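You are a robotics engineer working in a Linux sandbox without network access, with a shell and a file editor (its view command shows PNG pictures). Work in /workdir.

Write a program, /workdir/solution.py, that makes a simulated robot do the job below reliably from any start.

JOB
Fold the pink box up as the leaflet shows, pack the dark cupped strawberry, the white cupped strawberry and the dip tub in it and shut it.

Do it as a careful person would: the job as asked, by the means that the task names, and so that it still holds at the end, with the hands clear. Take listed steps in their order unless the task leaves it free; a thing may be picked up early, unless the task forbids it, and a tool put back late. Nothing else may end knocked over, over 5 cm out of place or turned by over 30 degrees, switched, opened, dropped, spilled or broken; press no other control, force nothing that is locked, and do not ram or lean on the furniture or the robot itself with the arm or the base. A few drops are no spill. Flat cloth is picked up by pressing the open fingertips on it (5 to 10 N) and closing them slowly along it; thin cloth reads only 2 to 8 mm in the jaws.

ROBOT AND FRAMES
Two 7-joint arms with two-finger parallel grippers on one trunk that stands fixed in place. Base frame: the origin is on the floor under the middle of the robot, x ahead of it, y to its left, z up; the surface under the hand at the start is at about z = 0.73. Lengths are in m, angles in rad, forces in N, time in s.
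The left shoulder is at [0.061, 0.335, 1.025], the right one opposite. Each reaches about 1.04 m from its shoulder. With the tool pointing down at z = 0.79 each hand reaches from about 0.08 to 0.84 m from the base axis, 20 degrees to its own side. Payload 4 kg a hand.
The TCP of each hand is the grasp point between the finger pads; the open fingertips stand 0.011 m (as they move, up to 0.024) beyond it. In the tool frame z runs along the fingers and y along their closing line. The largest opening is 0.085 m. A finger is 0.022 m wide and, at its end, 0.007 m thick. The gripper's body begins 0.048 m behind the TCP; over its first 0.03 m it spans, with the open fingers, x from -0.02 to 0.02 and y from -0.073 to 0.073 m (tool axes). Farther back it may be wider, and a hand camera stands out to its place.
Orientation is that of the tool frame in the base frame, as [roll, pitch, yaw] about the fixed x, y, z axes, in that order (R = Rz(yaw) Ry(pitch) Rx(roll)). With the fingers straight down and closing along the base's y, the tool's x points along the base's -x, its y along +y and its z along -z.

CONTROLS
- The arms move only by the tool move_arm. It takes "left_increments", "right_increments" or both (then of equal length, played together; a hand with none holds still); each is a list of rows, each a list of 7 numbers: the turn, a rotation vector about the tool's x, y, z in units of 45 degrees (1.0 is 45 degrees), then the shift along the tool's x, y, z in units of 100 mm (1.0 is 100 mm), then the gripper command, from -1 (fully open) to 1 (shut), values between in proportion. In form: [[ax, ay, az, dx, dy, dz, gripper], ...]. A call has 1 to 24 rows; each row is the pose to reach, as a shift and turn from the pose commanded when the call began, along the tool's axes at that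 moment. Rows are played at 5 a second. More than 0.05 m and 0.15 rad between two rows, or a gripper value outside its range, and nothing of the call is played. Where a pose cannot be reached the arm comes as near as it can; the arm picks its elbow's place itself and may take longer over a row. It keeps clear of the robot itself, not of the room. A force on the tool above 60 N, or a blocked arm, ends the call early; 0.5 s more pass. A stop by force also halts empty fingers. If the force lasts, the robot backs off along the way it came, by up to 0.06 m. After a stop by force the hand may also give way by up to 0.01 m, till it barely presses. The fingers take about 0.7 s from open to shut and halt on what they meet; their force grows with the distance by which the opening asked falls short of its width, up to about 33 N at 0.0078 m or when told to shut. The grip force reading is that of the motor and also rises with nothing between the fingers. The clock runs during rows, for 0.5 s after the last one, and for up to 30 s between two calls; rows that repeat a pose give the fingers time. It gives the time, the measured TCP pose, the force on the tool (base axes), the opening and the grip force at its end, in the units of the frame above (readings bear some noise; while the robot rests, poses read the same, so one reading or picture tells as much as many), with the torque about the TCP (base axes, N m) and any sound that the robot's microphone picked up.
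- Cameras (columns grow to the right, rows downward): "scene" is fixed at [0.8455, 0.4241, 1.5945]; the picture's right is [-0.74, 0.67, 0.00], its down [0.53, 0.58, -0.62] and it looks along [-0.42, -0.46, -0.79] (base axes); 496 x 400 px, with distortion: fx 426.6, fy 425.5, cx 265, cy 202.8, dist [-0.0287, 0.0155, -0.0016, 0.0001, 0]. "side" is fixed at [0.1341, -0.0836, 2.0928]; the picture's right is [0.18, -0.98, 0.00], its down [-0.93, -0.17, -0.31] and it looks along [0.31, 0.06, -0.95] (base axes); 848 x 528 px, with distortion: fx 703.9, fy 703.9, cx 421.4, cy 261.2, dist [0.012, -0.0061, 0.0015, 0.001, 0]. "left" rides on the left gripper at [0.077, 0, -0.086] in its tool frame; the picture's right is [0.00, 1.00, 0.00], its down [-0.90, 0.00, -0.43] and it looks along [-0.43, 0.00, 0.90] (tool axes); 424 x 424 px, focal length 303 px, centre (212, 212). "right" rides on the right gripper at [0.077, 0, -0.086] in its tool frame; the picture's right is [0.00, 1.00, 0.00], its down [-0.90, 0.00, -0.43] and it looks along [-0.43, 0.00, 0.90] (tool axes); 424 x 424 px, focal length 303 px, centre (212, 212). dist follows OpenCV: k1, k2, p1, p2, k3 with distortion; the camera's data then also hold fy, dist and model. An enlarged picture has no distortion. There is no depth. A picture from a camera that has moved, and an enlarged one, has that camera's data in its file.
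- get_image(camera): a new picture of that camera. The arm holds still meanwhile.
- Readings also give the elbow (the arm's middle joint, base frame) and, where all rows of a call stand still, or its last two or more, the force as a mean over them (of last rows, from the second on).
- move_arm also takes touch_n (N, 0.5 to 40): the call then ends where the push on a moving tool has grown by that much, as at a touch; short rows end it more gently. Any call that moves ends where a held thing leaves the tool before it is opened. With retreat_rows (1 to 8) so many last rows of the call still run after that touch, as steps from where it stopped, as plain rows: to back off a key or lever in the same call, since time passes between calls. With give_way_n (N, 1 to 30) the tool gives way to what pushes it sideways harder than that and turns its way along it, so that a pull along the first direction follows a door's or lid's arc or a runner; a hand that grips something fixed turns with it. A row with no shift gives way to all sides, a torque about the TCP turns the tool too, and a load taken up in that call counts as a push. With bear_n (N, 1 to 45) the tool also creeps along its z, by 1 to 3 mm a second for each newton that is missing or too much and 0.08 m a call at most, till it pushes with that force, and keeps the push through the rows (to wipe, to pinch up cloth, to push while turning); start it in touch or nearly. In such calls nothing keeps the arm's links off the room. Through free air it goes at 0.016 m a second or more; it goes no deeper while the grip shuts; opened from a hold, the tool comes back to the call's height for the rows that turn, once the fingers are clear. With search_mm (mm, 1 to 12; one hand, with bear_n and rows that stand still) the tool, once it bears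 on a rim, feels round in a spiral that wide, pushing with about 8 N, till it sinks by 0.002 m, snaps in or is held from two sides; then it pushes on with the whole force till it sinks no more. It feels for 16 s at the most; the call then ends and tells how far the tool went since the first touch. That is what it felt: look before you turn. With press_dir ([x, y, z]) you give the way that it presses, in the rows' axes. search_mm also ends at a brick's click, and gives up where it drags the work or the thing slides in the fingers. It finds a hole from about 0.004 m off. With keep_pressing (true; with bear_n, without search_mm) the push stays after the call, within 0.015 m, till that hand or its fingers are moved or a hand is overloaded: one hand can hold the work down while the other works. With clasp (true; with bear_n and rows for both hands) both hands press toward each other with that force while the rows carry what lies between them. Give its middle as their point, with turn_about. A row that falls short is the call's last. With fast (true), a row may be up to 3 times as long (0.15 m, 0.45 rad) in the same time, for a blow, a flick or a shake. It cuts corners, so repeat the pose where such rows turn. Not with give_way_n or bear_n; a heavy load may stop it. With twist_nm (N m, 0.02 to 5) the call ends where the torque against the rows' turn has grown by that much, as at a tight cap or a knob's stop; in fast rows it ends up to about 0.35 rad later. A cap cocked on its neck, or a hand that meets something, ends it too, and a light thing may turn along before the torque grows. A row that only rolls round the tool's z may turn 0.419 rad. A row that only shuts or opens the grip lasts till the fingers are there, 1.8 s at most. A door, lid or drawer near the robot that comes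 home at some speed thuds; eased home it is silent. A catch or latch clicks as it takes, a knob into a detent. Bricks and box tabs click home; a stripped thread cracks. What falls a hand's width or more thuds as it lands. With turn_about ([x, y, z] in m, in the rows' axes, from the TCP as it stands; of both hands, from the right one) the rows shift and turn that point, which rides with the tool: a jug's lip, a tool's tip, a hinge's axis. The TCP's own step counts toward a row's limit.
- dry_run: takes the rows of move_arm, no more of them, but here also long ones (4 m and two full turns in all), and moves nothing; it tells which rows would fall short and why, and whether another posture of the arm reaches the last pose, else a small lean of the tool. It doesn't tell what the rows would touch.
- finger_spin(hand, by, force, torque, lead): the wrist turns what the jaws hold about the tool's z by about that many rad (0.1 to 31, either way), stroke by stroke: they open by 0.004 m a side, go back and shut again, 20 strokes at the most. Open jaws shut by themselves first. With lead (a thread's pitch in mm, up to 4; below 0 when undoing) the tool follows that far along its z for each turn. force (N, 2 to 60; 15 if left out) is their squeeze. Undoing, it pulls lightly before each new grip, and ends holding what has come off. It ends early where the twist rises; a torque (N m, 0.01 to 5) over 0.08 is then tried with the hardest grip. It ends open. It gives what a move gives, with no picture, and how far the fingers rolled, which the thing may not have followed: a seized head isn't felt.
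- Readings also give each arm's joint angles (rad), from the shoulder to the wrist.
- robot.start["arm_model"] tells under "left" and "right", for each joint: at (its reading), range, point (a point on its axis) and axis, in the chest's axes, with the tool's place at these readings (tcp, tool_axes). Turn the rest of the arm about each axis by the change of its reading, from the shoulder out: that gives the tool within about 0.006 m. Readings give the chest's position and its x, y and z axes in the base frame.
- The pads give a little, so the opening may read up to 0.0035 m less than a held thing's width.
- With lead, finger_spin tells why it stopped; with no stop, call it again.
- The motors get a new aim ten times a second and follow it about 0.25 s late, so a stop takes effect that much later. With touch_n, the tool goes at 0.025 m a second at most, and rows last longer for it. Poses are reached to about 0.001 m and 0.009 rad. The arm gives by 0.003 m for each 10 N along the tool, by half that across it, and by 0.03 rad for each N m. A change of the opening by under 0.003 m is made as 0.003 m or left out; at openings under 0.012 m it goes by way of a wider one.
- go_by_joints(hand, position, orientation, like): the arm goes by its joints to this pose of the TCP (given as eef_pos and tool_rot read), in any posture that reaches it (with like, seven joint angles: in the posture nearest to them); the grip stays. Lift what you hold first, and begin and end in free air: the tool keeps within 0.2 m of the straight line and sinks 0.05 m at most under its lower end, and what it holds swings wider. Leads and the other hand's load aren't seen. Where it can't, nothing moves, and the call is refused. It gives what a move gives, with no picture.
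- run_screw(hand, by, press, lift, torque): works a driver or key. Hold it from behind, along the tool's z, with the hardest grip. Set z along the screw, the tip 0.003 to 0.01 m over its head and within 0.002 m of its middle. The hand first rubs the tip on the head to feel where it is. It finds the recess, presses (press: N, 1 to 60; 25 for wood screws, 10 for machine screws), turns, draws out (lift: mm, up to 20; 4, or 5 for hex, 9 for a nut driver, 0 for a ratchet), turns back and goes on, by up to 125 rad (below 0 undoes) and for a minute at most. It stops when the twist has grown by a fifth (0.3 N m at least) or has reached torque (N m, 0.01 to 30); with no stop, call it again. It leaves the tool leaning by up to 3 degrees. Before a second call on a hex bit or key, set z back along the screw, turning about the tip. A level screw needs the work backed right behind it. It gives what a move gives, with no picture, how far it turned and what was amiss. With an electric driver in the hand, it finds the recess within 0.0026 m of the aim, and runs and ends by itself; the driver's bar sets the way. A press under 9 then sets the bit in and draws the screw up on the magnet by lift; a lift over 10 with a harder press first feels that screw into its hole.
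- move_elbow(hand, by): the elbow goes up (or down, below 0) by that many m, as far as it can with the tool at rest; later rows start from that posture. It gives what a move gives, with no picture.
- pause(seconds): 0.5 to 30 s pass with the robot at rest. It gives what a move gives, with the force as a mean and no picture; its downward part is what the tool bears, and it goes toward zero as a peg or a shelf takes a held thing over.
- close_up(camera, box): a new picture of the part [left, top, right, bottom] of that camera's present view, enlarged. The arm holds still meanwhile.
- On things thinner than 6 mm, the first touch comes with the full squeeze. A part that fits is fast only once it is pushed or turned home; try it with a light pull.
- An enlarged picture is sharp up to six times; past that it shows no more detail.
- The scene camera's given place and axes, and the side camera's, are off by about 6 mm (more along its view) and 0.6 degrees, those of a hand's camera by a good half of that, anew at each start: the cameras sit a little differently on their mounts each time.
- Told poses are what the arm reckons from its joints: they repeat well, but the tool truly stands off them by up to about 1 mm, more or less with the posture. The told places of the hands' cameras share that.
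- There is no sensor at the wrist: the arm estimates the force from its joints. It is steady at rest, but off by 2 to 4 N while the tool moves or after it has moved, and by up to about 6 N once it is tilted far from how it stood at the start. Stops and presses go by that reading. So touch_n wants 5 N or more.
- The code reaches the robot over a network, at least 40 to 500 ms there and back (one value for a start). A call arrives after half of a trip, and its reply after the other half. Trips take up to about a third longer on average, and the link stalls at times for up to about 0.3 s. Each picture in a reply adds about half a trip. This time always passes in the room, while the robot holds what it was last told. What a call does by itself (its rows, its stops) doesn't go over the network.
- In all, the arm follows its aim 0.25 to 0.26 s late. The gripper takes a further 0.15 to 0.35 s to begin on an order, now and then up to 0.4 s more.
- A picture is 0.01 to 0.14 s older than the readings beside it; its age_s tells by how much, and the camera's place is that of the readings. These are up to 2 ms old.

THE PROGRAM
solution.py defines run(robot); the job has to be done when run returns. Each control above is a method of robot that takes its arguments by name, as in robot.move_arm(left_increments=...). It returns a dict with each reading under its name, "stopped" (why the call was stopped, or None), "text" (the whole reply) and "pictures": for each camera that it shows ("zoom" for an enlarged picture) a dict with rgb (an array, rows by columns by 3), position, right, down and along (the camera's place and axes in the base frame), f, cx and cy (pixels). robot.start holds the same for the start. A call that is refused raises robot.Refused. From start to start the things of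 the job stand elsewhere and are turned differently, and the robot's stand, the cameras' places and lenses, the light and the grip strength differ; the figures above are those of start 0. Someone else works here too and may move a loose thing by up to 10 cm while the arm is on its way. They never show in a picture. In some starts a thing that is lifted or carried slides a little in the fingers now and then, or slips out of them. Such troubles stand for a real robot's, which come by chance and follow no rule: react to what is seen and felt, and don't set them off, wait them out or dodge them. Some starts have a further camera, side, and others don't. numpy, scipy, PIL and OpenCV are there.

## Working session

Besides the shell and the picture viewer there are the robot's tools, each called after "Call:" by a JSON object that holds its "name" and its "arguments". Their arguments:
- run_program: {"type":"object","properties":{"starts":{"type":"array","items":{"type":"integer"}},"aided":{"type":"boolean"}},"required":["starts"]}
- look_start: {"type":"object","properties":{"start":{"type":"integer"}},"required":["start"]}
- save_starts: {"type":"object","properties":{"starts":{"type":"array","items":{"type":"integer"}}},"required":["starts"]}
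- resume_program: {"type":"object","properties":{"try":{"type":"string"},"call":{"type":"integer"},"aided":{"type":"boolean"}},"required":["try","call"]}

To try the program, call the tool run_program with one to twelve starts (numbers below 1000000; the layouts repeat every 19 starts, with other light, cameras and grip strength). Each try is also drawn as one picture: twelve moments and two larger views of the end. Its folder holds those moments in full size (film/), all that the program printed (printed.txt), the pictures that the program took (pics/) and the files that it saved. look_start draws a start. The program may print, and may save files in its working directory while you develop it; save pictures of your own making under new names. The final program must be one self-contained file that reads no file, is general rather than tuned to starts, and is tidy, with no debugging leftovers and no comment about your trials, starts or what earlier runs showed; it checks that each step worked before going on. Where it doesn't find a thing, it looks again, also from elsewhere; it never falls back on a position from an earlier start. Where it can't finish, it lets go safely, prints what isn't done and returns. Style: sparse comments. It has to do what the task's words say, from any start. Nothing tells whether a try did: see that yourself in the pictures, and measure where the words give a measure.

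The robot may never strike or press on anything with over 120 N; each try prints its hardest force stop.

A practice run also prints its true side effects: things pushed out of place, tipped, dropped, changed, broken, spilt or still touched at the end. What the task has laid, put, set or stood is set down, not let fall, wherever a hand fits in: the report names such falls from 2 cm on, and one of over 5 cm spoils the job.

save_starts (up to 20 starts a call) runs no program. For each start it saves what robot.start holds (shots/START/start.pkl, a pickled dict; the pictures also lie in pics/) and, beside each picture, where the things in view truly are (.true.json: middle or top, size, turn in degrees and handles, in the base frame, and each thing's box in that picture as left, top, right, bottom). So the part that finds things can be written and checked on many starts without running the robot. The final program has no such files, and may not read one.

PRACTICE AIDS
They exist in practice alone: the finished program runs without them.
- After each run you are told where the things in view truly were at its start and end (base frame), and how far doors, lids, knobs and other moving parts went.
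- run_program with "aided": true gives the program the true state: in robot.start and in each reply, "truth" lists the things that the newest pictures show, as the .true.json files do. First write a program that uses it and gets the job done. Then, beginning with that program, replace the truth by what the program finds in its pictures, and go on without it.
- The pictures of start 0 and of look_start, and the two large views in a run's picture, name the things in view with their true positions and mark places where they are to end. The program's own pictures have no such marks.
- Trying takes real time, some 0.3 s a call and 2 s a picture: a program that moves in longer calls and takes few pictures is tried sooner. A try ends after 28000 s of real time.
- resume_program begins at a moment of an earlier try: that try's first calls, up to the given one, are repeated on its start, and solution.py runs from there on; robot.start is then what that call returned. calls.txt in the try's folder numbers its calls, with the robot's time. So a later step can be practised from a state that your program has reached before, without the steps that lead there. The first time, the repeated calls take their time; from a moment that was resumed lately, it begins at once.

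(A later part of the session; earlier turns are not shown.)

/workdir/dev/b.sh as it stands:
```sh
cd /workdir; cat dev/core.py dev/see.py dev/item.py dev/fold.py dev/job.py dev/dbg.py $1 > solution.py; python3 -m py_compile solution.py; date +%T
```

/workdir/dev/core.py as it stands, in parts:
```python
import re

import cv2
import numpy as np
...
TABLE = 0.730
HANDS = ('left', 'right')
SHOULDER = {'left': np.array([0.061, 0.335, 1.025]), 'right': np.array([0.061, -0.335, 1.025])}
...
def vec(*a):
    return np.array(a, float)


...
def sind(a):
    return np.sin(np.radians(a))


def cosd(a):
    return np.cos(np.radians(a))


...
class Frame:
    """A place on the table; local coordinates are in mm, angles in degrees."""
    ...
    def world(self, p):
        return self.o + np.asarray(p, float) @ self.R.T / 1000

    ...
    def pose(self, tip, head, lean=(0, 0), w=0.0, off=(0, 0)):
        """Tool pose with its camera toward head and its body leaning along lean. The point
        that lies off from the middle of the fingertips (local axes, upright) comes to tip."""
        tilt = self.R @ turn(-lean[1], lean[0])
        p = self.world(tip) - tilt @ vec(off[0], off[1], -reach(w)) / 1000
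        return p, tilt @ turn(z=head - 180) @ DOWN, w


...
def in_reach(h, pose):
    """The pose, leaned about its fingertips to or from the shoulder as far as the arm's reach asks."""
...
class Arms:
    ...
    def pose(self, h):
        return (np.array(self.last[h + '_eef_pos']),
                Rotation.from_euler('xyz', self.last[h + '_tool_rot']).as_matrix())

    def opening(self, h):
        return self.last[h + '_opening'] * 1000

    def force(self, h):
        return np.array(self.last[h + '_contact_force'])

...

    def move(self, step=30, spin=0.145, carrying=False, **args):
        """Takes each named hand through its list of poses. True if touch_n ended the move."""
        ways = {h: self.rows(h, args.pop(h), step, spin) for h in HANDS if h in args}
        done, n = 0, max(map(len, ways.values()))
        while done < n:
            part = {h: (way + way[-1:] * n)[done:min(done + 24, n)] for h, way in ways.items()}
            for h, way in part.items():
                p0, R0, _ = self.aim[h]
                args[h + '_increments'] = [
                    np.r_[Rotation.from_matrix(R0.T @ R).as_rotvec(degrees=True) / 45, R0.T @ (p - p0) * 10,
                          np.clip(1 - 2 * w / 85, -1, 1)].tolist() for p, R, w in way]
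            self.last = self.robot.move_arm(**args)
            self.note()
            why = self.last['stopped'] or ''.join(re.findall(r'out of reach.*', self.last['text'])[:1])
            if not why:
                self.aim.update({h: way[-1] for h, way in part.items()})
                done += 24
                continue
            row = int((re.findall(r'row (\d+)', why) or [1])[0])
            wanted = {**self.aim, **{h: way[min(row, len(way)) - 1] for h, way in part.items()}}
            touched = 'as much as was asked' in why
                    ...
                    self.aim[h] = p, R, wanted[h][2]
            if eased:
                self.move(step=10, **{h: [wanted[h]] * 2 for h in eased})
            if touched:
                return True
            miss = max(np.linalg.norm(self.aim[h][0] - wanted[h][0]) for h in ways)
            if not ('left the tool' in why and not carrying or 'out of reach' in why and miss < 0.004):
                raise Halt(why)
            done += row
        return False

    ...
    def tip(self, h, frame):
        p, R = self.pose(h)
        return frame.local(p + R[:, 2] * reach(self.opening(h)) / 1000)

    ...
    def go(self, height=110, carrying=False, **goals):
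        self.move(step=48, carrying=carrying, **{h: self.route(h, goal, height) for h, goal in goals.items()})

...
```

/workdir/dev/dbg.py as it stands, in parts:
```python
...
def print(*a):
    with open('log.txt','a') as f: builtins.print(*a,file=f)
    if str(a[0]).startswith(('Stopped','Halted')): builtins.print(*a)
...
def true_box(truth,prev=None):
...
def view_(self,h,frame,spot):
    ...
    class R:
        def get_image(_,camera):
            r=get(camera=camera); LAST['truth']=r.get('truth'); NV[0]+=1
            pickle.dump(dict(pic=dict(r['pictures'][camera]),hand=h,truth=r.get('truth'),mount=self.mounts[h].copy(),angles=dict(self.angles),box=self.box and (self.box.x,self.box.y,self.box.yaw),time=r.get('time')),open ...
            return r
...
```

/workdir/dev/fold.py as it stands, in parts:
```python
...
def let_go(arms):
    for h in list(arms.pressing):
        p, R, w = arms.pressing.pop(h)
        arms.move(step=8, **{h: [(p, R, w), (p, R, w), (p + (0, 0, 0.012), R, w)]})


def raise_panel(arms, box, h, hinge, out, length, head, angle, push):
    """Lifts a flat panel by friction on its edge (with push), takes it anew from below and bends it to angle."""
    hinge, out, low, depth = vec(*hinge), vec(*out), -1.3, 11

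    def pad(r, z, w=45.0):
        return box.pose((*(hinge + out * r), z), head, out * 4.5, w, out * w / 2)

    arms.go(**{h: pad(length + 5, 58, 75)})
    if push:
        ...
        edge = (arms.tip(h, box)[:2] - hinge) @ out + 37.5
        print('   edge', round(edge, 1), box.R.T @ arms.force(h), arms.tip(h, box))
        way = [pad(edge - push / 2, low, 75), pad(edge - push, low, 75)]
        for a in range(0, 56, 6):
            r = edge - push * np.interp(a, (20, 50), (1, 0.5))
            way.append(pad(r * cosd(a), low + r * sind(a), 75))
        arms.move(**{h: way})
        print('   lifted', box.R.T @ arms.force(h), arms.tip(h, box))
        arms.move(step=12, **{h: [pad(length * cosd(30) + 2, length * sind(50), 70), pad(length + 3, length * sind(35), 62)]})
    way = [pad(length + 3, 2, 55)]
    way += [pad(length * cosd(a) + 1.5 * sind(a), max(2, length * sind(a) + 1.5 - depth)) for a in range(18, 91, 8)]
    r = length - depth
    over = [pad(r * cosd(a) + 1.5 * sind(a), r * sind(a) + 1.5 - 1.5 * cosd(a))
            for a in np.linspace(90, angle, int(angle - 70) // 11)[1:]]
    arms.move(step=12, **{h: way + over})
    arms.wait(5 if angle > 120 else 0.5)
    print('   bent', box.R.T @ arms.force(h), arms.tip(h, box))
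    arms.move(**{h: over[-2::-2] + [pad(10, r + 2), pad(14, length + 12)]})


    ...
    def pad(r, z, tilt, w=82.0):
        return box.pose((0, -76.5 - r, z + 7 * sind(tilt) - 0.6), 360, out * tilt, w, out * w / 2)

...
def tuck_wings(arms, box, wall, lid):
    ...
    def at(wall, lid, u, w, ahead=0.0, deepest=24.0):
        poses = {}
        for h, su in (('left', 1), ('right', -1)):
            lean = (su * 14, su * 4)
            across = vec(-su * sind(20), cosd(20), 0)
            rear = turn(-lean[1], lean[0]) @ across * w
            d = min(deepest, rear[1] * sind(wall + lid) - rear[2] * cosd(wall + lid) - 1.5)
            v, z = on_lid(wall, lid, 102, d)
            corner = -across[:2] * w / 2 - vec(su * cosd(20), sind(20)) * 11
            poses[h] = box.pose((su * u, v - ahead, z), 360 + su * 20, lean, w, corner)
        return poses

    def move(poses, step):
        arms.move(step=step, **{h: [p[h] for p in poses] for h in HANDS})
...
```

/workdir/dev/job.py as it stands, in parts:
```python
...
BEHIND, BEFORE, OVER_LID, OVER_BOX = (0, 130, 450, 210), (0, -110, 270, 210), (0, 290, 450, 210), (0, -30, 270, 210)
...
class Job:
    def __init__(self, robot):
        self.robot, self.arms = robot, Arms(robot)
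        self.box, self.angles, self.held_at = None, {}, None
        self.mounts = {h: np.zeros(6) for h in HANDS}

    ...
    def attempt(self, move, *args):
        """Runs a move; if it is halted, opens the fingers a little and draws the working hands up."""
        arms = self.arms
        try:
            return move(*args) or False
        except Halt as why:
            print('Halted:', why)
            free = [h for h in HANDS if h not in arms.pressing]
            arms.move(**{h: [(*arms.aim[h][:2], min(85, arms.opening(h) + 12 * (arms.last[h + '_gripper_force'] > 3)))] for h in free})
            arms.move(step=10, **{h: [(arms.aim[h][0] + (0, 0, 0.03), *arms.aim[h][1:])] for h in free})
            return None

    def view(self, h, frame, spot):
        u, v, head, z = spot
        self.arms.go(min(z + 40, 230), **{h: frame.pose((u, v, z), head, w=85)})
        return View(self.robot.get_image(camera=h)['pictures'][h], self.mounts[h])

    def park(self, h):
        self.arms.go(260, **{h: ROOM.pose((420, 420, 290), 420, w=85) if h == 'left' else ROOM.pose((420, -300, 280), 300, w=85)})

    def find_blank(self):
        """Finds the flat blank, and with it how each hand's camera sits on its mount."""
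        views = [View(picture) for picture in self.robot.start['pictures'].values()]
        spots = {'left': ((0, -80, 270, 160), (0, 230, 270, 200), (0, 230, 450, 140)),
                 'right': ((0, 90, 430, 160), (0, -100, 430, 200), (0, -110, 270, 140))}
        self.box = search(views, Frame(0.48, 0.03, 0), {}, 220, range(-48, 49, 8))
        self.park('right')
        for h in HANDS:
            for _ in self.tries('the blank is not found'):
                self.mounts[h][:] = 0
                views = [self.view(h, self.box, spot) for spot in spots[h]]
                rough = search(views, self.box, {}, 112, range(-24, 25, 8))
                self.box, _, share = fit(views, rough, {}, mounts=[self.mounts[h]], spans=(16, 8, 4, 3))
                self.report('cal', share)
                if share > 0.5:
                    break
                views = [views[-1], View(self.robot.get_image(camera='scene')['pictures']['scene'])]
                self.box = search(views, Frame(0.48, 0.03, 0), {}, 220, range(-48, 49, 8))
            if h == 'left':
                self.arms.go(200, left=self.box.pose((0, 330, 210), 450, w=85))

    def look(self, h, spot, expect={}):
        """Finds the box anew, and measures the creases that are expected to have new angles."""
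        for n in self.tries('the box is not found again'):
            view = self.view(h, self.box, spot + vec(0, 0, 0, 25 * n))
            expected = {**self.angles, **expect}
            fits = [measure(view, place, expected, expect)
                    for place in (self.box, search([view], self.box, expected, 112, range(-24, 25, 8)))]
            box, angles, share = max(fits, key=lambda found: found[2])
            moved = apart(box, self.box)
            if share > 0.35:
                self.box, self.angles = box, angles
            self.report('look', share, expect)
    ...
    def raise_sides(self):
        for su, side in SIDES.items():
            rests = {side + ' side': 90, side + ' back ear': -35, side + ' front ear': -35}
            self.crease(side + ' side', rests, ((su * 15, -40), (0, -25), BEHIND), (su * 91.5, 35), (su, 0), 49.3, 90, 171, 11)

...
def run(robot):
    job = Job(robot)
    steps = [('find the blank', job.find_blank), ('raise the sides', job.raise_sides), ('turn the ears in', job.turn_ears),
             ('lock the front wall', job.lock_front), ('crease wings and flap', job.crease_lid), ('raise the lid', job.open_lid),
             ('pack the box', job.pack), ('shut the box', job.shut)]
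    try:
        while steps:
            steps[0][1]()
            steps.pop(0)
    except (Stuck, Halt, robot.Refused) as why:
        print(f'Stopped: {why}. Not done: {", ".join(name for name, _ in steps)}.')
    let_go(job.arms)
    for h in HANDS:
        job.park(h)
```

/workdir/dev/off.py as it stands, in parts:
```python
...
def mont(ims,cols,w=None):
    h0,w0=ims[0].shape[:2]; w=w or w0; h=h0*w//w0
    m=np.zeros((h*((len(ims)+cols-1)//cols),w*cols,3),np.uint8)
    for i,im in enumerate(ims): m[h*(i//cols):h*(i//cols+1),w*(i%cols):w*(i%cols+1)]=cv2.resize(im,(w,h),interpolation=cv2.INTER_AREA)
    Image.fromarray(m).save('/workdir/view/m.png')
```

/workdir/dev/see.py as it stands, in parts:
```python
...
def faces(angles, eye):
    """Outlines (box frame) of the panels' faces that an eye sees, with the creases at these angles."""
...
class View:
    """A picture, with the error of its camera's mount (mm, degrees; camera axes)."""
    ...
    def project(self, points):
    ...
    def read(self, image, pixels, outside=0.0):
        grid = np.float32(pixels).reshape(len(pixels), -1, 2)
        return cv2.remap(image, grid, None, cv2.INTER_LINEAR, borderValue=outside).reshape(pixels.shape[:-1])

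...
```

```bash
cd /workdir
cat > dev/plan.py <<'E'


# Where the wrists come nearest to and farthest from their shoulders while they work on the box.
WRISTS = {'left': ((-117, 225, 330), (-135, 70, 330), (0, 475, 270), (200, 25, 410)),
          'right': ((-135, -70, 330), (140, -90, 340), (15, 37, 310))}


def room_map(views, box):
    """How far (mm) each place, in 4 mm cells from (0, -600), lies from the nearest that is not known to be bare table."""
    cells = np.stack(np.meshgrid(np.arange(250), np.arange(300), [0]), -1)[:, :, 0] * 0.004 + (0, -0.6, TABLE)
    bare = np.uint8(np.any([view.read(view.card, view.project(cells)) < -0.9 for view in views], 0))
    for outline in faces({}, vec(0, 0, 1000)):
        cv2.fillConvexPoly(bare, np.int32((box.world(outline)[:, :2] + (0, 0.6)) * 250 + 0.5), 1)
    bare = cv2.morphologyEx(cv2.medianBlur(bare, 3), cv2.MORPH_CLOSE, np.ones((5, 5)))
    return (cv2.distanceTransform(bare, cv2.DIST_L2, 5) - cv2.distanceTransform(1 - bare, cv2.DIST_L2, 5)) * 4


def best_place(room, box):
    """A place near the box's own with room for the fingers all round and both arms in reach; None if its own will do."""
    rim = np.concatenate([np.linspace(a, b, int(np.linalg.norm(a - b) / 25), endpoint=False)
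                          for o in faces({}, vec(0, 0, 1000)) for a, b in zip(o, np.roll(o, 1, 0))])
    weight = np.where(rim[:, 0] < -80, 0.03, 0.5)

    def cost(frame, shifts):
        cells = np.float32((frame.world(rim)[:, :2] + shifts[:, None, :2] + (0, 0.6)) * 250)
        total = np.maximum(32 - cv2.remap(room, cells, None, cv2.INTER_LINEAR), 0) ** 2 @ weight
        for h, points in WRISTS.items():
            far = np.linalg.norm(frame.world(points) + shifts[:, None] - SHOULDER[h], axis=2) * 1000
            total += (4 * np.maximum(298 - far, 0) ** 2 + 0.3 * np.maximum(far - 695, 0) ** 2).sum(1)
        return total + (shifts ** 2).sum(1) * 1e4 + 0.1 * (frame.yaw - box.yaw) ** 2

    steps = np.arange(-0.14, 0.141, 0.008)
    shifts = np.stack(np.meshgrid(steps, steps, [0]), -1).reshape(-1, 3)
    frames = [Frame(box.x, box.y, yaw) for yaw in range(-15, 26, 5)]
    costs = np.array([cost(frame, shifts) for frame in frames])
    i, j = np.unravel_index(np.argmin(costs), costs.shape)
    print('   place', round(cost(box, np.zeros((1, 3)))[0]), round(costs[i, j]), shifts[j, :2] * 1000, frames[i].yaw)
    if cost(box, np.zeros((1, 3)))[0] > costs[i, j] + 250:
        return Frame(*(box.o + shifts[j])[:2], frames[i].yaw)
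E
cat > /tmp/f.py <<'E'
exec(open('/workdir/dev/off.py').read()); exec(open('/workdir/dev/plan.py').read())
import os
ims=[]
for s in range(19):
    st=pickle.load(open(f'shots/{s}/start.pkl','rb'))
    T={}
    for f in glob.glob(f'shots/{s}/**/*.true.json',recursive=True):
        j=json.load(open(f)); j=j if isinstance(j,list) else j.get('things',j)
        for t in j: T[t['name']]=t
    b=true_box(list(T.values()))
    views=[View(p) for p in st['pictures'].values()]
    n=0
    for f in sorted(glob.glob(f'runs/056_start{s}/v00[1-6].pkl')):
        d=pickle.load(open(f,'rb')); views.append(View(d['pic'],d['mount'])); n+=1
    t0=time.time(); room=room_map(views,b); print(s,n,np.r_[b.x*1000,b.y*1000,b.yaw].round(),end=''); g=best_place(room,b)
    im=np.uint8(np.clip(128+room*3,0,255)); im=np.dstack([im]*3); im[room<0,0]=160
    for fr,c in ((b,(255,0,255)),(g,(0,0,255))):
        if fr:
            for o in faces({},vec(0,0,1000)): cv2.polylines(im,[np.int32((fr.world(o)[:,:2]+(0,.6))*250)],True,c,1)
    im=np.ascontiguousarray(im.transpose(1,0,2)[::-1,::-1]); cv2.putText(im,str(s),(5,25),0,.9,(0,255,255),2); ims.append(im)
print(time.time()-t0); mont(ims,5)
E
python3 /tmp/f.py
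```

```text
0 0 [491.  44.  12.]   place 852 19 [ 20. -12.] 10
1 0 [477.  69. -11.]   place 357 2 [-12.  -4.] -10
2 6 [351.  80.   2.]   place 73767 166 [ 60. -28.] -15
3 6 [559.  74.  25.]   place 2813 326 [-28.  28.] 0
4 0 [474. -22. -13.]   place 446 10 [-28.  12.] -10
5 6 [458.  55. -12.]   place 981 9 [20. 20.] -10
6 0 [388. 104.  -5.]   place 25433 29 [ 44. -20.] -10
7 0 [443.  76.  23.]   place 34820 78 [52. 36.] 5
8 0 [468.  20.  -1.]   place 627 25 [28. 28.] 0
9 0 [466.  34.  22.]   place 11250 21 [ 20. -20.] 10
10 0 [410.  60.   5.]   place 22176 57 [44. 28.] -5
11 0 [513. 109.  -2.]   place 0 1 [-4. -4.] 0
12 0 [540.   7.  12.]   place 948 422 [-4. 92.] 0
13 6 [445. -84. -12.]   place 1033 15 [-28.  12.] -5
14 0 [418. -70.  -3.]   place 343 27 [28. 20.] 0
15 0 [476. 107.   4.]   place 1113 11 [28. -4.] 5
16 0 [509.  64. -12.]   place 180 6 [-20.  12.] -10
17 0 [393. 123.  22.]   place 92497 110 [60. -4.] -5
18 0 [447. 103.  -1.]   place 2348 4 [12. -4.] -5
0.06687593460083008
```

View /workdir/view/m.png

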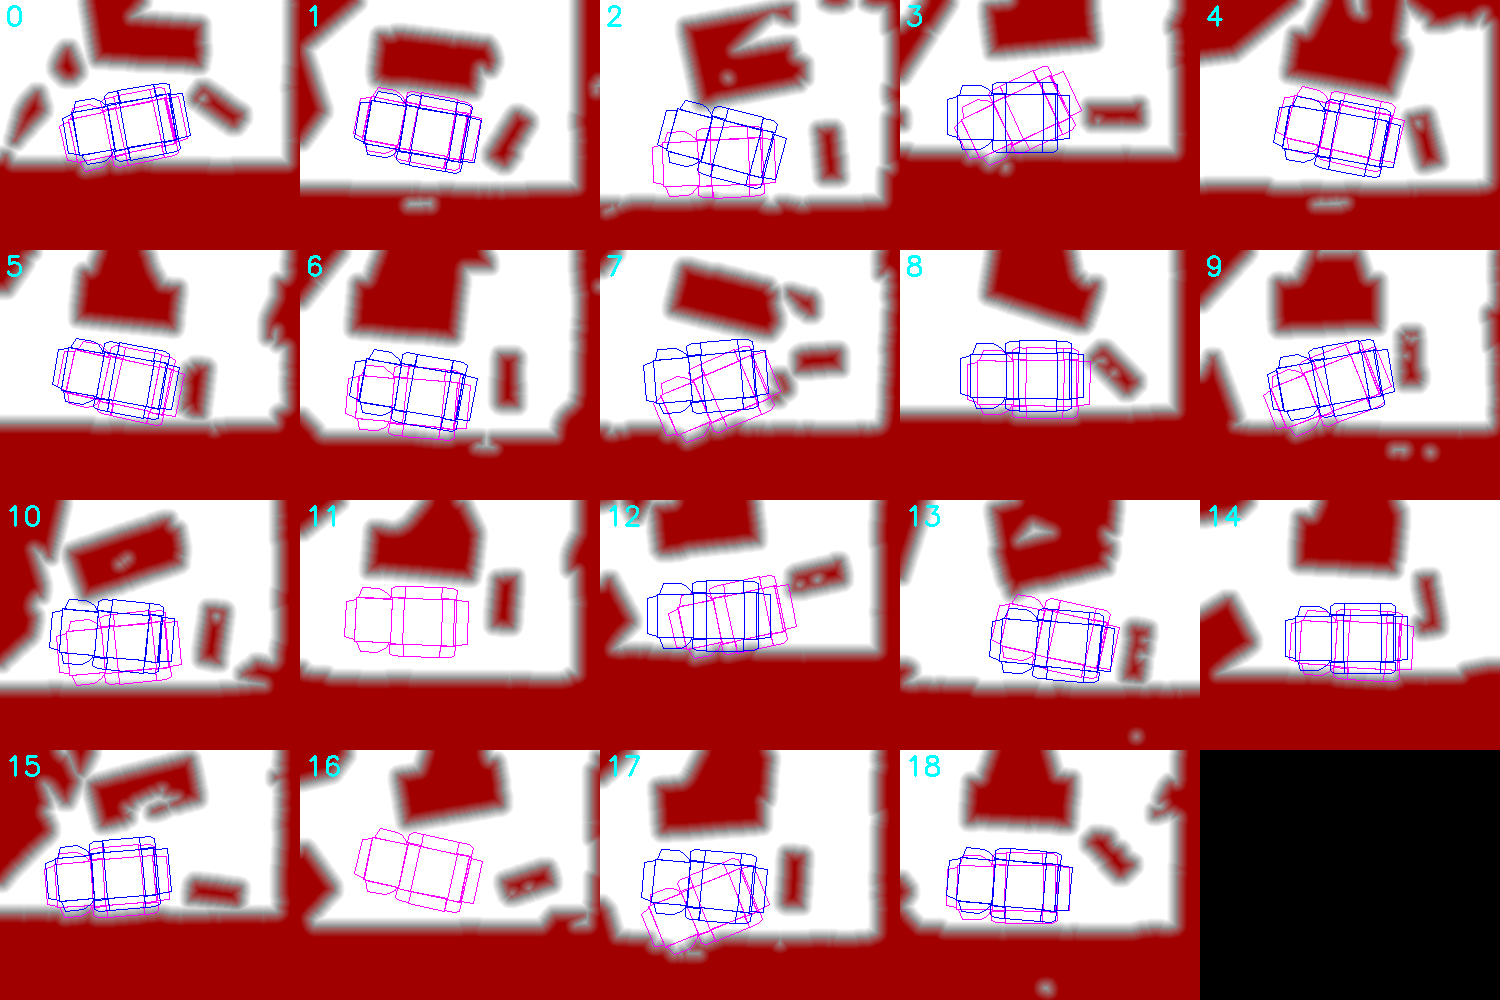

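```bash
cd /workdir; python3 - <<'E'
import re
def sub(f,a,b):
    s=open(f).read(); assert s.count(a)==1,(f,a,s.count(a)); open(f,'w').write(s.replace(a,b))
# move: resume from the new aim
sub('dev/core.py','''            done += row
        return False''','''            rest = {h: way[done + row:] for h, way in ways.items() if way[done + row:]}
            return bool(rest) and self.move(step, spin, carrying, **rest, **args)
        return False''')
sub('dev/core.py','''            for h, way in part.items():
                p0, R0, _ = self.aim[h]
                args[h + '_increments'] = [
                    np.r_[Rotation.from_matrix(R0.T @ R).as_rotvec(degrees=True) / 45, R0.T @ (p - p0) * 10,
                          np.clip(1 - 2 * w / 85, -1, 1)].tolist() for p, R, w in way]
            self.last = self.robot.move_arm(**args)
''','''            self.last = self.robot.move_arm(**{h + '_increments': self.increments(h, way) for h, way in part.items()}, **args)
''')
sub('dev/core.py','''    def move(self, step=30''','''    def increments(self, h, way):
        p0, R0, _ = self.aim[h]
        return [np.r_[Rotation.from_matrix(R0.T @ R).as_rotvec(degrees=True) / 45, R0.T @ (p - p0) * 10,
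                      np.clip(1 - 2 * w / 85, -1, 1)].tolist() for p, R, w in way]

    def move(self, step=30''')
sub('dev/fold.py','''    way = [pad(length + 3, 2, 55)]
    way += [pad(length * cosd(a) + 1.5 * sind(a), max(2, length * sind(a) + 1.5 - depth)) for a in range(18, 91, 8)]
''','''    way = [pad(length + 3, 2, 55), pad(length, 2, 55)]
    way += [pad(length * cosd(a) + 1.5 * sind(a), max(2, length * sind(a) + 1.5 - depth), np.interp(a, (55, 90), (55, 45)))
            for a in range(18, 91, 8)]
''')
sub('dev/fold.py','''pad(length + 3, length * sind(35), 62)]})''','''pad(length + 3, length * sind(35), 55)]})''')
sub('dev/fold.py','''def raise_panel(''','''def slide(arms, box, goal):
    """Both hands press lightly on the card and take it along to goal."""
    def at(t, z):
        frame = Frame(*(box.o + (goal.o - box.o) * t)[:2], box.yaw + (goal.yaw - box.yaw) * t)
        return {'left': in_reach('left', frame.pose((15, 190, z), 90, (0, 12))),
                'right': in_reach('right', frame.pose((0, -15, z), 270, (0, -12)))}

    def move(poses, step):
        arms.move(step=step, **{h: [p[h] for p in poses] for h in HANDS})
        print('   slide', *[x for h in HANDS for x in (box.R.T @ arms.force(h), arms.tip(h, box))])

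    arms.go(**at(0, 58))
    move([at(0, 12), at(0, 4), at(0, -1), at(0, -1)], 12)
    move([at(t, -1) for t in np.linspace(0, 1, 16)], 8)
    move([at(1, 4), at(1, 12), at(1, 58)], 15)


def raise_panel(''')
sub('dev/fold.py','''            poses[h] = box.pose((su * u, v - ahead, z), 360 + su * 20, lean, w, corner)
''','''            poses[h] = box.pose((su * u, v - ahead, z), 360 + su * 20, lean, w, corner)
            if u > 95:
                poses[h] = in_reach(h, poses[h])
''')
sub('dev/job.py','''            arms.move(**{h: [(*arms.aim[h][:2], min(85, arms.opening(h) + 12 * (arms.last[h + '_gripper_force'] > 3)))] for h in free})
            arms.move(step=10, **{h: [(arms.aim[h][0] + (0, 0, 0.03), *arms.aim[h][1:])] for h in free})
            return None
''','''            for h in free:
                p, R, _ = arms.aim[h]
                w = min(85, arms.opening(h) + 12 * (arms.last[h + '_gripper_force'] > 3))
                with suppress(Halt):
                    arms.move(**{h: [(p, R, w)]})
                    arms.move(step=10, **{h: [in_reach(h, (p + (0, 0, 0.03), R, w))]})
            return None
''')
sub('dev/core.py','import re\n','import re\nfrom contextlib import suppress\n')
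sub('dev/job.py','''    let_go(job.arms)
    for h in HANDS:
        job.park(h)
''','''    job.attempt(let_go, job.arms)
    for h in HANDS:
        job.attempt(job.park, h)
''')
sub('dev/job.py','''        views = [View(picture) for picture in self.robot.start['pictures'].values()]
        spots''','''        views = seen = [View(picture) for picture in self.robot.start['pictures'].values()]
        spots''')
sub('dev/job.py','''                if share > 0.5:
                    break
                views = [views[-1]''','''                if share > 0.5:
                    seen = seen + views
                    break
                views = [views[-1]''')
sub('dev/job.py','''                self.arms.go(200, left=self.box.pose((0, 330, 210), 450, w=85))
''','''                self.arms.go(200, left=self.box.pose((0, 330, 210), 450, w=85))
        self.room = room_map(seen, self.box)

    def make_room(self):
        for _ in range(3):
            goal = best_place(self.room, self.box)
            if not goal:
                return
            let_go(self.arms)
            if self.attempt(slide, self.arms, self.box, goal) is not None:
                self.box = goal
            self.look('left', BEHIND)
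''')
sub('dev/job.py',"self.box, self.angles, self.held_at = None, {}, None","self.box, self.room, self.angles, self.held_at = None, None, {}, None")
sub('dev/job.py',"('find the blank', job.find_blank), ","('find the blank', job.find_blank), ('make room', job.make_room), ")
E
sed -i 's#dev/item.py dev/fold.py#dev/item.py dev/plan.py dev/fold.py#' dev/b.sh
cat > dev/x.py <<'E'
def run(robot):
    job=Job(robot); job.find_blank(); job.make_room(); job.raise_sides(); let_go(job.arms)
E
sh dev/b.sh dev/x.py
```

```text
03:32:47
```

Call:
{"name": "run_program", "arguments": {"starts": [17,2], "aided": true}}

```text
start 17: the program ran to its end; ended at 219 s after 90 calls; force stops 0; side effects: none; picture: runs/057_start17/film.png
truly, at the start (base frame, m): pink box middle [0.393, 0.123, 0.731], turned 22.0 degrees; dark cupped strawberry middle [0.404, -0.176, 0.752], turned 176.0 degrees; pink box inside top [0.392, 0.124, 0.733], turned 22.0 degrees; white cupped strawberry middle [0.473, -0.18, 0.752], turned 176.0 degrees; dip tub middle [0.543, -0.184, 0.749], turned 86.0 degrees; pink box right side middle [0.501, 0.166, 0.731], turned to -0.0 degrees (shut 90.0, open 0.0); pink box right front ear middle [0.539, 0.071, 0.731], turned to -0.0 degrees (shut 90.0, open 0.0); order tray middle [0.474, -0.18, 0.735], turned 86.0 degrees; pink box right back ear middle [0.463, 0.259, 0.731], turned to 0.0 degrees (shut 90.0, open 0.0); box leaflet middle [0.763, 0.146, 0.863], turned -86.0 degrees; pink box front wall middle [0.43, 0.029, 0.731], turned to -0.0 degrees (shut 90.0, open 0.0); pink box back wall middle [0.355, 0.217, 0.731], turned to -0.0 degrees (shut 90.0, open 0.0); pink box wall top middle [0.441, 0.003, 0.731], turned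 to -0.0 degrees (shut 90.0, open 0.0); pink box inner wall middle [0.451, -0.023, 0.731], turned to -0.0 degrees (shut 90.0, open 0.0); pink box right lid wing middle [0.417, 0.348, 0.731], turned to 0.0 degrees (shut 90.0, open 0.0); pink box lid middle [0.32, 0.306, 0.731], turned to -0.0 degrees (shut 90.0, open 0.0)
truly, at the end (base frame, m): pink box middle [0.484, 0.119, 0.731], turned 2.0 degrees; dark cupped strawberry middle [0.404, -0.176, 0.752], turned 176.0 degrees; pink box inside top [0.484, 0.121, 0.733], turned 2.0 degrees; white cupped strawberry middle [0.473, -0.18, 0.752], turned 176.0 degrees; dip tub middle [0.543, -0.184, 0.749], turned 86.0 degrees; pink box front wall middle [0.487, 0.018, 0.732], turned to 0.1 degrees (shut 90.0, open 0.0); pink box wall top middle [0.488, -0.01, 0.732], turned to -0.0 degrees (shut 90.0, open 0.0); pink box right side middle [0.575, 0.122, 0.756], turned to 90.8 degrees (shut 90.0, open 0.0); pink box right front ear middle [0.594, 0.025, 0.756], turned to -34.9 degrees (shut 90.0, open 0.0); pink box inner wall middle [0.488, -0.038, 0.732], turned to -0.0 degrees (shut 90.0, open 0.0); pink box left side middle [0.393, 0.116, 0.756], turned to 93.0 degrees (shut 90.0, open 0.0); pink box left front ear middle [0.377, 0.02, 0.757], turned to -40.5 degrees (shut 90.0, open 0.0); pink box back wall middle [0.48, 0.22, 0.732], turned to 0.1 degrees (shut 90.0, open 0.0); pink box right back ear middle [0.587, 0.218, 0.756], turned to -35.0 degrees (shut 90.0, open 0.0); pink box left back ear middle [0.373, 0.21, 0.757], turned to -40.5 degrees (shut 90.0, open 0.0); pink box lid middle [0.477, 0.316, 0.732], turned to -0.1 degrees (shut 90.0, open 0.0)
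truly, parts that move: pink box right side turns from 90 (shut) to 0 (open) degrees: -0 at the start, -0 to 157.8 on the way, 90.8 at the end; pink box right front ear turns from 90 (shut) to 0 (open) degrees: -0 at the start, -68.5 to -0 on the way, -34.9 at the end; pink box right back ear turns from 90 (shut) to 0 (open) degrees: 0 at the start, -68.5 to 0.3 on the way, -35 at the end; pink box front wall turns from 90 (shut) to 0 (open) degrees: -0 at the start, -0 to 0.1 on the way, 0.1 at the end; pink box back wall turns from 90 (shut) to 0 (open) degrees: -0 at the start, -0 to 0.2 on the way, 0.1 at the end; pink box wall top turns from 90 (shut) to 0 (open) degrees: -0 at the start, -0 to -0 on the way, -0 at the end; pink box inner wall turns from 90 (shut) to 0 (open) degrees: -0 at the start, -0 to -0 on the way, -0 at the end; pink box right lid wing turns from 90 (shut) to 0 (open) degrees: 0 at the start, 0 to 0.2 on the way, 0.2 at the end

start 2: the program ran to its end; ended at 178 s after 80 calls; force stops 0; side effects: none; picture: runs/057_start2/film.png
truly, at the start (base frame, m): pink box middle [0.351, 0.08, 0.731], turned 2.0 degrees; dark cupped strawberry middle [0.318, -0.324, 0.752], turned -175.0 degrees; pink box inside top [0.351, 0.082, 0.733], turned 2.0 degrees; white cupped strawberry middle [0.387, -0.318, 0.752], turned -175.0 degrees; dip tub middle [0.457, -0.312, 0.749], turned 95.0 degrees; pink box front wall middle [0.355, -0.021, 0.731], turned to -0.0 degrees (shut 90.0, open 0.0); pink box wall top middle [0.356, -0.049, 0.731], turned to -0.0 degrees (shut 90.0, open 0.0); pink box inner wall middle [0.357, -0.077, 0.731], turned to -0.0 degrees (shut 90.0, open 0.0); pink box right front ear middle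 [0.471, -0.018, 0.731], turned to -0.0 degrees (shut 90.0, open 0.0); pink box left front ear middle [0.239, -0.027, 0.731], turned to -0.0 degrees (shut 90.0, open 0.0); pink box right side middle [0.467, 0.084, 0.731], turned to 0.0 degrees (shut 90.0, open 0.0); pink box left side middle [0.235, 0.076, 0.731], turned to 0.0 degrees (shut 90.0, open 0.0); order tray middle [0.387, -0.318, 0.735], turned 95.0 degrees; pink box back wall middle [0.348, 0.181, 0.731], turned to -0.0 degrees (shut 90.0, open 0.0); pink box right back ear middle [0.463, 0.185, 0.731], turned to 0.0 degrees (shut 90.0, open 0.0); pink box left back ear middle [0.232, 0.176, 0.731], turned to 0.0 degrees (shut 90.0, open 0.0)
truly, at the end (base frame, m): pink box middle [0.409, 0.055, 0.731], turned -13.0 degrees; dark cupped strawberry middle [0.318, -0.324, 0.752], turned -175.0 degrees; pink box inside top [0.409, 0.057, 0.733], turned -13.0 degrees; white cupped strawberry middle [0.387, -0.318, 0.752], turned -175.0 degrees; dip tub middle [0.457, -0.312, 0.749], turned 95.0 degrees; pink box front wall middle [0.386, -0.044, 0.732], turned to 0.1 degrees (shut 90.0, open 0.0); pink box wall top middle [0.38, -0.071, 0.732], turned to -0.0 degrees (shut 90.0, open 0.0); pink box right side middle [0.498, 0.034, 0.756], turned to 90.5 degrees (shut 90.0, open 0.0); pink box right front ear middle [0.493, -0.064, 0.756], turned to -35.6 degrees (shut 90.0, open 0.0); pink box inner wall middle [0.374, -0.098, 0.732], turned to -0.0 degrees (shut 90.0, open 0.0); pink box left side middle [0.321, 0.075, 0.756], turned to 92.3 degrees (shut 90.0, open 0.0); pink box left front ear middle [0.281, -0.013, 0.757], turned to -40.8 degrees (shut 90.0, open 0.0); pink box back wall middle [0.432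, 0.154, 0.732], turned to 0.0 degrees (shut 90.0, open 0.0); pink box right back ear middle [0.535, 0.124, 0.756], turned to -35.6 degrees (shut 90.0, open 0.0); pink box left back ear middle [0.325, 0.171, 0.757], turned to -40.8 degrees (shut 90.0, open 0.0); pink box lid middle [0.454, 0.247, 0.732], turned to -0.0 degrees (shut 90.0, open 0.0)
truly, parts that move: pink box front wall turns from 90 (shut) to 0 (open) degrees: -0 at the start, -0 to 0.1 on the way, 0.1 at the end; pink box wall top turns from 90 (shut) to 0 (open) degrees: -0 at the start, -0 to -0 on the way, -0 at the end; pink box inner wall turns from 90 (shut) to 0 (open) degrees: -0 at the start, -0 to -0 on the way, -0 at the end; pink box right front ear turns from 90 (shut) to 0 (open) degrees: -0 at the start, -69.1 to -0 on the way, -35.6 at the end; pink box left front ear turns from 90 (shut) to 0 (open) degrees: -0 at the start, -75.3 to -0 on the way, -40.8 at the end; pink box right side turns from 90 (shut) to 0 (open) degrees: 0 at the start, 0 to 158 on the way, 90.5 at the end; pink box left side turns from 90 (shut) to 0 (open) degrees: 0 at the start, 0 to 159.9 on the way, 92.3 at the end; pink box back wall turns from 90 (shut) to 0 (open) degrees: -0 at the start, -0 to 0.2 on the way, 0 at the end
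```

```bash
cd /workdir; for s in 17 2; do sed -E 's/  +/ /g; s/\[ /[/g' runs/057_start$s/log.txt | cut -c1-150; done
```

```text
20 v3 cal 0.73 err [-1.8 1.4 -0. ] 
37 v6 cal 0.76 err [0.6 0.2 -0.1] 
 place 91573 108 [60. -4.] -5
 slide [-0.3 -1.1 17. ] [14.7 190. 4.1] [-2.5 -1.2 12.6] [0.4 -14.9 4.8]
 slide [-5.9 3.5 12.2] [152. 138.3 4.4] [1.1 -0.7 9.4] [50.6 -39. 4.9]
 slide [-0.3 -1.4 -1.2] [153.1 137.4 58.1] [0.1 0.9 -0.8] [46.9 -39.2 58.3]
54 v7 look 0.78 MOVED [42.2 -15.5 -9.8] err [-2. 0.9 0.2] 
 place 25034 27 [36. -4.] 0
 slide [-1.5 -1.4 13.7] [15.4 189.7 4.2] [-0.4 -3.2 12.8] [0.5 -15.2 4.8]
 slide [-6.6 2.6 12.3] [86.7 172.8 4.4] [-2. 0.3 8.2] [30.9 -23.7 5.1]
 slide [-0.5 0.2 -0.3] [89. 171.2 58.5] [-1. 0. 0.2] [31. -25.8 58.5]
68 v8 look 0.83 MOVED [28.1 -7.5 -5.3] err [-2.3 1. 0.1] 
 place 4003 6 [12. -4.] 0
 slide [-2.4 -0.5 12.9] [14.8 190.3 4.3] [-1.1 -2.7 12. ] [0.2 -14.7 4.7]
 slide [-7.1 1.6 13. ] [46.2 182.8 4.2] [-2.1 0.9 6.3] [9.5 -17.7 4.8]
 slide [-0.5 -0. -1.4] [48.2 182.2 58.8] [2.3 -0.8 -1.7] [9.7 -20.5 58.3]
81 v9 look 0.82 MOVED [10. -2.9 -2.6] err [-1.9 0.9 0. ] 
83 v10 look 0.82 err [-2.2 0.9 0.1] 
93 v10 hold [-0.8 0.3 39.3]
95 v11 look 0.81 err [-2.3 1.2 -0. ] 
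 edge 46.8 [-4.7 0.6 2.8] [-100.8 34.9 3.3]
 lifted [-0.8 -1.4 -0.6] [-77.7 35. 35.2]
 bent [-1.1 -1.2 -0.3] [-31.4 35.1 11.4]
123 v12 look 0.76 err [-2.4 1.3 0. ] ls=7/9 lfe=1/0 lbe=-33/0
 edge 45.8 [-3.6 -2.1 2.6] [-99.8 35.2 3.2]
 lifted [-5.4 -0.7 -0.2] [-80.6 36.5 33.1]
 bent [-0.5 -2.4 1.5] [-31.3 35.4 10.8]
151 v13 look 0.81 err [-2.4 1.3 -0. ] ls=21/22 lfe=1/0 lbe=-34/0
 bent [-4.2 1. 12.3] [-31.6 35.5 16.7]
171 v14 look 0.86 err [-2.2 0.9 -0. ] ls=94/93 lfe=-39/-41 lbe=-41/-41
176 v15 look 0.87 err [-2.3 0.4 -0.1] 
186 v15 hold [-1.4 -0.4 40.9]
187 v16 look 0.86 err [-2.4 0.3 -0.1] 
 edge 49.8 [5.6 -0.5 -0.7] [103.8 35.6 3.1]
 lifted [0.9 0.5 -1.5] [80.7 34.8 38.1]
 bent [2.3 0.9 10.4] [35.1 35.2 17.2]
216 v17 look 0.85 err [-2.2 0.8 0. ] rs=90/91 rfe=-35/-35 rbe=-36/-35
19 v3 cal 0.76 err [1.1 1.1 0. ] 
34 v6 cal 0.74 err [-0.5 0.1 -0.2] 
 place 74137 161 [60. -28.] -15
 slide [-0.1 -0.9 18.6] [15.2 189.2 4.4] [-1.4 -1.3 12.6] [0.6 -14.5 4.8]
 slide [-6.4 6.7 16.2] [126.6 149.8 4.5] [2. -2.1 10.4] [58.1 -45.3 4.8]
 slide [0.1 2.1 -0.4] [129.3 147. 57.9] [0.6 1.4 -0.5] [54.8 -44. 58.2]
51 v7 look 0.80 MOVED [53.8 -20.4 -10.4] err [1.1 0.9 0. ] 
 place 4337 90 [4. -4.] -15
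 slide [-1.7 0.9 15.3] [14.8 190. 4.6] [-1.4 -2.2 12.9] [-0.1 -15. 4.7]
 slide [-9. 3.6 16.6] [38.8 185. 4.8] [1.1 0.1 12.3] [5.3 -17.1 5.1]
 slide [0.4 0.6 2.2] [40.8 183.5 58.4] [0.3 0.6 0.5] [2.9 -18.7 58.3]
64 v8 look 0.82 MOVED [6.7 -2.6 -4. ] err [0.7 1. 0.1] 
 place 426 84 [-4. -4.] -15
 slide [-1.1 1.1 16.2] [14.9 189.5 4.6] [-2.3 -0.9 12. ] [-0.5 -15.1 4.8]
 slide [-4.4 5.7 16. ] [18. 187.4 4.5] [2.9 1.7 11.5] [-0.8 -17.2 4.9]
 slide [-1.1 0.2 1.9] [20. 183.6 58.5] [0.1 0.8 0.1] [-3.3 -20.2 58.6]
76 v9 look 0.84 err [0.9 1.1 0. ] 
78 v10 look 0.83 err [0.6 1. -0. ] 
87 v10 hold [-0.6 0.8 40.4]
89 v11 look 0.81 err [0.7 1.3 -0. ] 
 edge 49.0 [-5.4 -0.3 6. ] [-103. 34.5 3.5]
 lifted [-8.7 1.4 5. ] [-86.7 35.2 37.2]
 bent [-2.9 1.5 14.4] [-32.3 33.9 16.8]
115 v12 look 0.85 err [1. 0.9 0. ] ls=92/92 lfe=-40/-41 lbe=-42/-41
119 v13 look 0.88 err [0.8 0.8 0. ] 
128 v13 hold [-0. -1.2 41.3]
130 v14 look 0.85 err [1.2 1.1 0.2] 
 edge 47.1 [5. 3.1 2.2] [101.1 35. 3.3]
 lifted [8. 3.4 2.7] [83.2 36.3 37.7]
 bent [0.9 1.5 3. ] [30.8 34.2 10.9]
156 v15 look 0.86 err [0.9 1.1 0.1] rs=22/19 rfe=-1/0 rbe=-30/0
 bent [4.1 1.9 9.9] [34.8 34.7 17. ]
175 v16 look 0.84 err [0.8 0.8 0.1] rs=90/91 rfe=-35/-36 rbe=-36/-36
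```

```bash
cd /workdir; sed -n 60,74p runs/057_start2/calls.txt; cat > dev/x.py <<'E'
def run(robot):
    arms=Arms(robot); box=Frame(0.409,0.055,-13)
    def show(w):
        r=robot.get_image(camera='left'); t={x['name']:x for x in r['truth']}
        print(w,arms.tip('left',box),round(arms.opening('left'),1),[(n[9:],x['now']) for n,x in t.items() if 'right side' in n], box.R.T@arms.force('left'))
    hinge,out,length,head,depth=vec(91.5,35),vec(1,0),49.3,90,11
    def pad(r, z, w=45.0):
        return box.pose((*(hinge + out * r), z), head, out * 4.5, w, out * w / 2)
    show('start')
    arms.move(step=12, left=[pad(length * cosd(30) + 2, length * sind(50), 70), pad(length + 3, length * sind(35), 55)]); show('back')
    arms.move(step=12, left=[pad(length + 3, 2, 55), pad(length, 2, 55)]); show('down')
    for a in range(18,60,8):
        arms.move(step=12,left=[pad(length * cosd(a) + 1.5 * sind(a), max(2, length * sind(a) + 1.5 - depth),55)]); show(a)
E
sh dev/b.sh dev/x.py
```

```text
60 127.1 s move_arm
61 128.2 s move_arm
62 129.6 s move_arm
63 129.7 s get_image
64 132.0 s move_arm
65 134.6 s move_arm
66 136.6 s move_arm
67 139.7 s move_arm
68 141.1 s move_arm
69 146.2 s move_arm
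70 151.8 s pause
71 153.8 s move_arm
72 156.3 s move_arm
73 156.5 s get_image
74 158.9 s move_arm
03:38:20
```

Call:
{"name": "resume_program", "arguments": {"try": "057_start2", "call": 67, "aided": true}}

```text
start 2: the program ran to its end; ended at 150 s after 17 calls; force stops 0; side effects: berry box is still touched; berry box right side is still touched; picture: runs/058_start2/film.png
truly, at the start (base frame, m): pink box middle [0.351, 0.08, 0.731], turned 2.0 degrees; dark cupped strawberry middle [0.318, -0.324, 0.752], turned -175.0 degrees; pink box inside top [0.351, 0.082, 0.733], turned 2.0 degrees; white cupped strawberry middle [0.387, -0.318, 0.752], turned -175.0 degrees; dip tub middle [0.457, -0.312, 0.749], turned 95.0 degrees; pink box front wall middle [0.355, -0.021, 0.731], turned to -0.0 degrees (shut 90.0, open 0.0); pink box wall top middle [0.356, -0.049, 0.731], turned to -0.0 degrees (shut 90.0, open 0.0); pink box inner wall middle [0.357, -0.077, 0.731], turned to -0.0 degrees (shut 90.0, open 0.0); pink box right front ear middle [0.471, -0.018, 0.731], turned to -0.0 degrees (shut 90.0, open 0.0); pink box left front ear middle [0.239, -0.027, 0.731], turned to -0.0 degrees (shut 90.0, open 0.0); pink box right side middle [0.467, 0.084, 0.731], turned to 0.0 degrees (shut 90.0, open 0.0); pink box left side middle [0.235, 0.076, 0.731], turned to 0.0 degrees (shut 90.0, open 0.0); order tray middle [0.387, -0.318, 0.735], turned 95.0 degrees; pink box back wall middle [0.348, 0.181, 0.731], turned to -0.0 degrees (shut 90.0, open 0.0); pink box right back ear middle [0.463, 0.185, 0.731], turned to 0.0 degrees (shut 90.0, open 0.0); pink box left back ear middle [0.232, 0.176, 0.731], turned to 0.0 degrees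 (shut 90.0, open 0.0)
truly, at the end (base frame, m): pink box middle [0.409, 0.055, 0.731], turned -13.0 degrees; dark cupped strawberry middle [0.318, -0.324, 0.752], turned -175.0 degrees; pink box inside top [0.409, 0.057, 0.733], turned -13.0 degrees; white cupped strawberry middle [0.387, -0.318, 0.752], turned -175.0 degrees; dip tub middle [0.457, -0.312, 0.749], turned 95.0 degrees; pink box right side middle [0.51, 0.031, 0.753], turned to 60.7 degrees (shut 90.0, open 0.0); pink box front wall middle [0.386, -0.044, 0.732], turned to 0.1 degrees (shut 90.0, open 0.0); pink box right back ear middle [0.532, 0.13, 0.753], turned to 0.1 degrees (shut 90.0, open 0.0); pink box wall top middle [0.379, -0.071, 0.732], turned to -0.0 degrees (shut 90.0, open 0.0); pink box right front ear middle [0.486, -0.068, 0.753], turned to 0.0 degrees (shut 90.0, open 0.0); pink box inner wall middle [0.373, -0.098, 0.732], turned to -0.0 degrees (shut 90.0, open 0.0); pink box left side middle [0.321, 0.076, 0.756], turned to 92.3 degrees (shut 90.0, open 0.0); pink box back wall middle [0.432, 0.154, 0.732], turned to 0.0 degrees (shut 90.0, open 0.0); pink box left front ear middle [0.28, -0.013, 0.757], turned to -40.8 degrees (shut 90.0, open 0.0); pink box right lid wing middle [0.557, 0.226, 0.732], turned to 0.3 degrees (shut 90.0, open 0.0); pink box left back ear middle [0.324, 0.171, 0.757], turned to -40.8 degrees (shut 90.0, open 0.0)
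truly, parts that move: pink box front wall turns from 90 (shut) to 0 (open) degrees: -0 at the start, -0 to 0.1 on the way, 0.1 at the end; pink box wall top turns from 90 (shut) to 0 (open) degrees: -0 at the start, -0 to -0 on the way, -0 at the end; pink box inner wall turns from 90 (shut) to 0 (open) degrees: -0 at the start, -0 to -0 on the way, -0 at the end; pink box right front ear turns from 90 (shut) to 0 (open) degrees: -0 at the start, -0 to -0 on the way, 0 at the end; pink box left front ear turns from 90 (shut) to 0 (open) degrees: -0 at the start, -75.3 to -0 on the way, -40.8 at the end; pink box right side turns from 90 (shut) to 0 (open) degrees: 0 at the start, 0 to 60.7 on the way, 60.7 at the end; pink box left side turns from 90 (shut) to 0 (open) degrees: 0 at the start, 0 to 159.9 on the way, 92.3 at the end; pink box back wall turns from 90 (shut) to 0 (open) degrees: -0 at the start, -0 to 0.2 on the way, 0 at the end
```

```bash
cd /workdir; cat runs/058_start2/log.txt
```

```text
start [87.3 35.9 37.8] 76.8 [('right side', 44.6)] [8.1 3.3 2.7]
back [111.8  33.3  29. ] 55.2 [('right side', 18.0)] [1.3 0.4 1.6]
down [109.2  34.    3.2] 55.7 [('right side', 18.0)] [2.6 2.  2.6]
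18 [107.6  34.1   6.6] 55.7 [('right side', 22.4)] [3.1 2.  2.1]
26 [105.1  34.1  12.5] 55.7 [('right side', 30.0)] [4.2 3.  0.9]
34 [102.   34.1  17.5] 55.7 [('right side', 36.8)] [ 2.3  2.4 -0.9]
42 [97.4 34.2 23. ] 55.7 [('right side', 45.2)] [ 2.8  2.5 -1.8]
50 [93.  34.1 27.6] 55.7 [('right side', 52.7)] [ 3.1  0.7 -1.4]
58 [87.4 34.  31.8] 55.7 [('right side', 60.6)] [ 4.1  0.8 -1.5]
```

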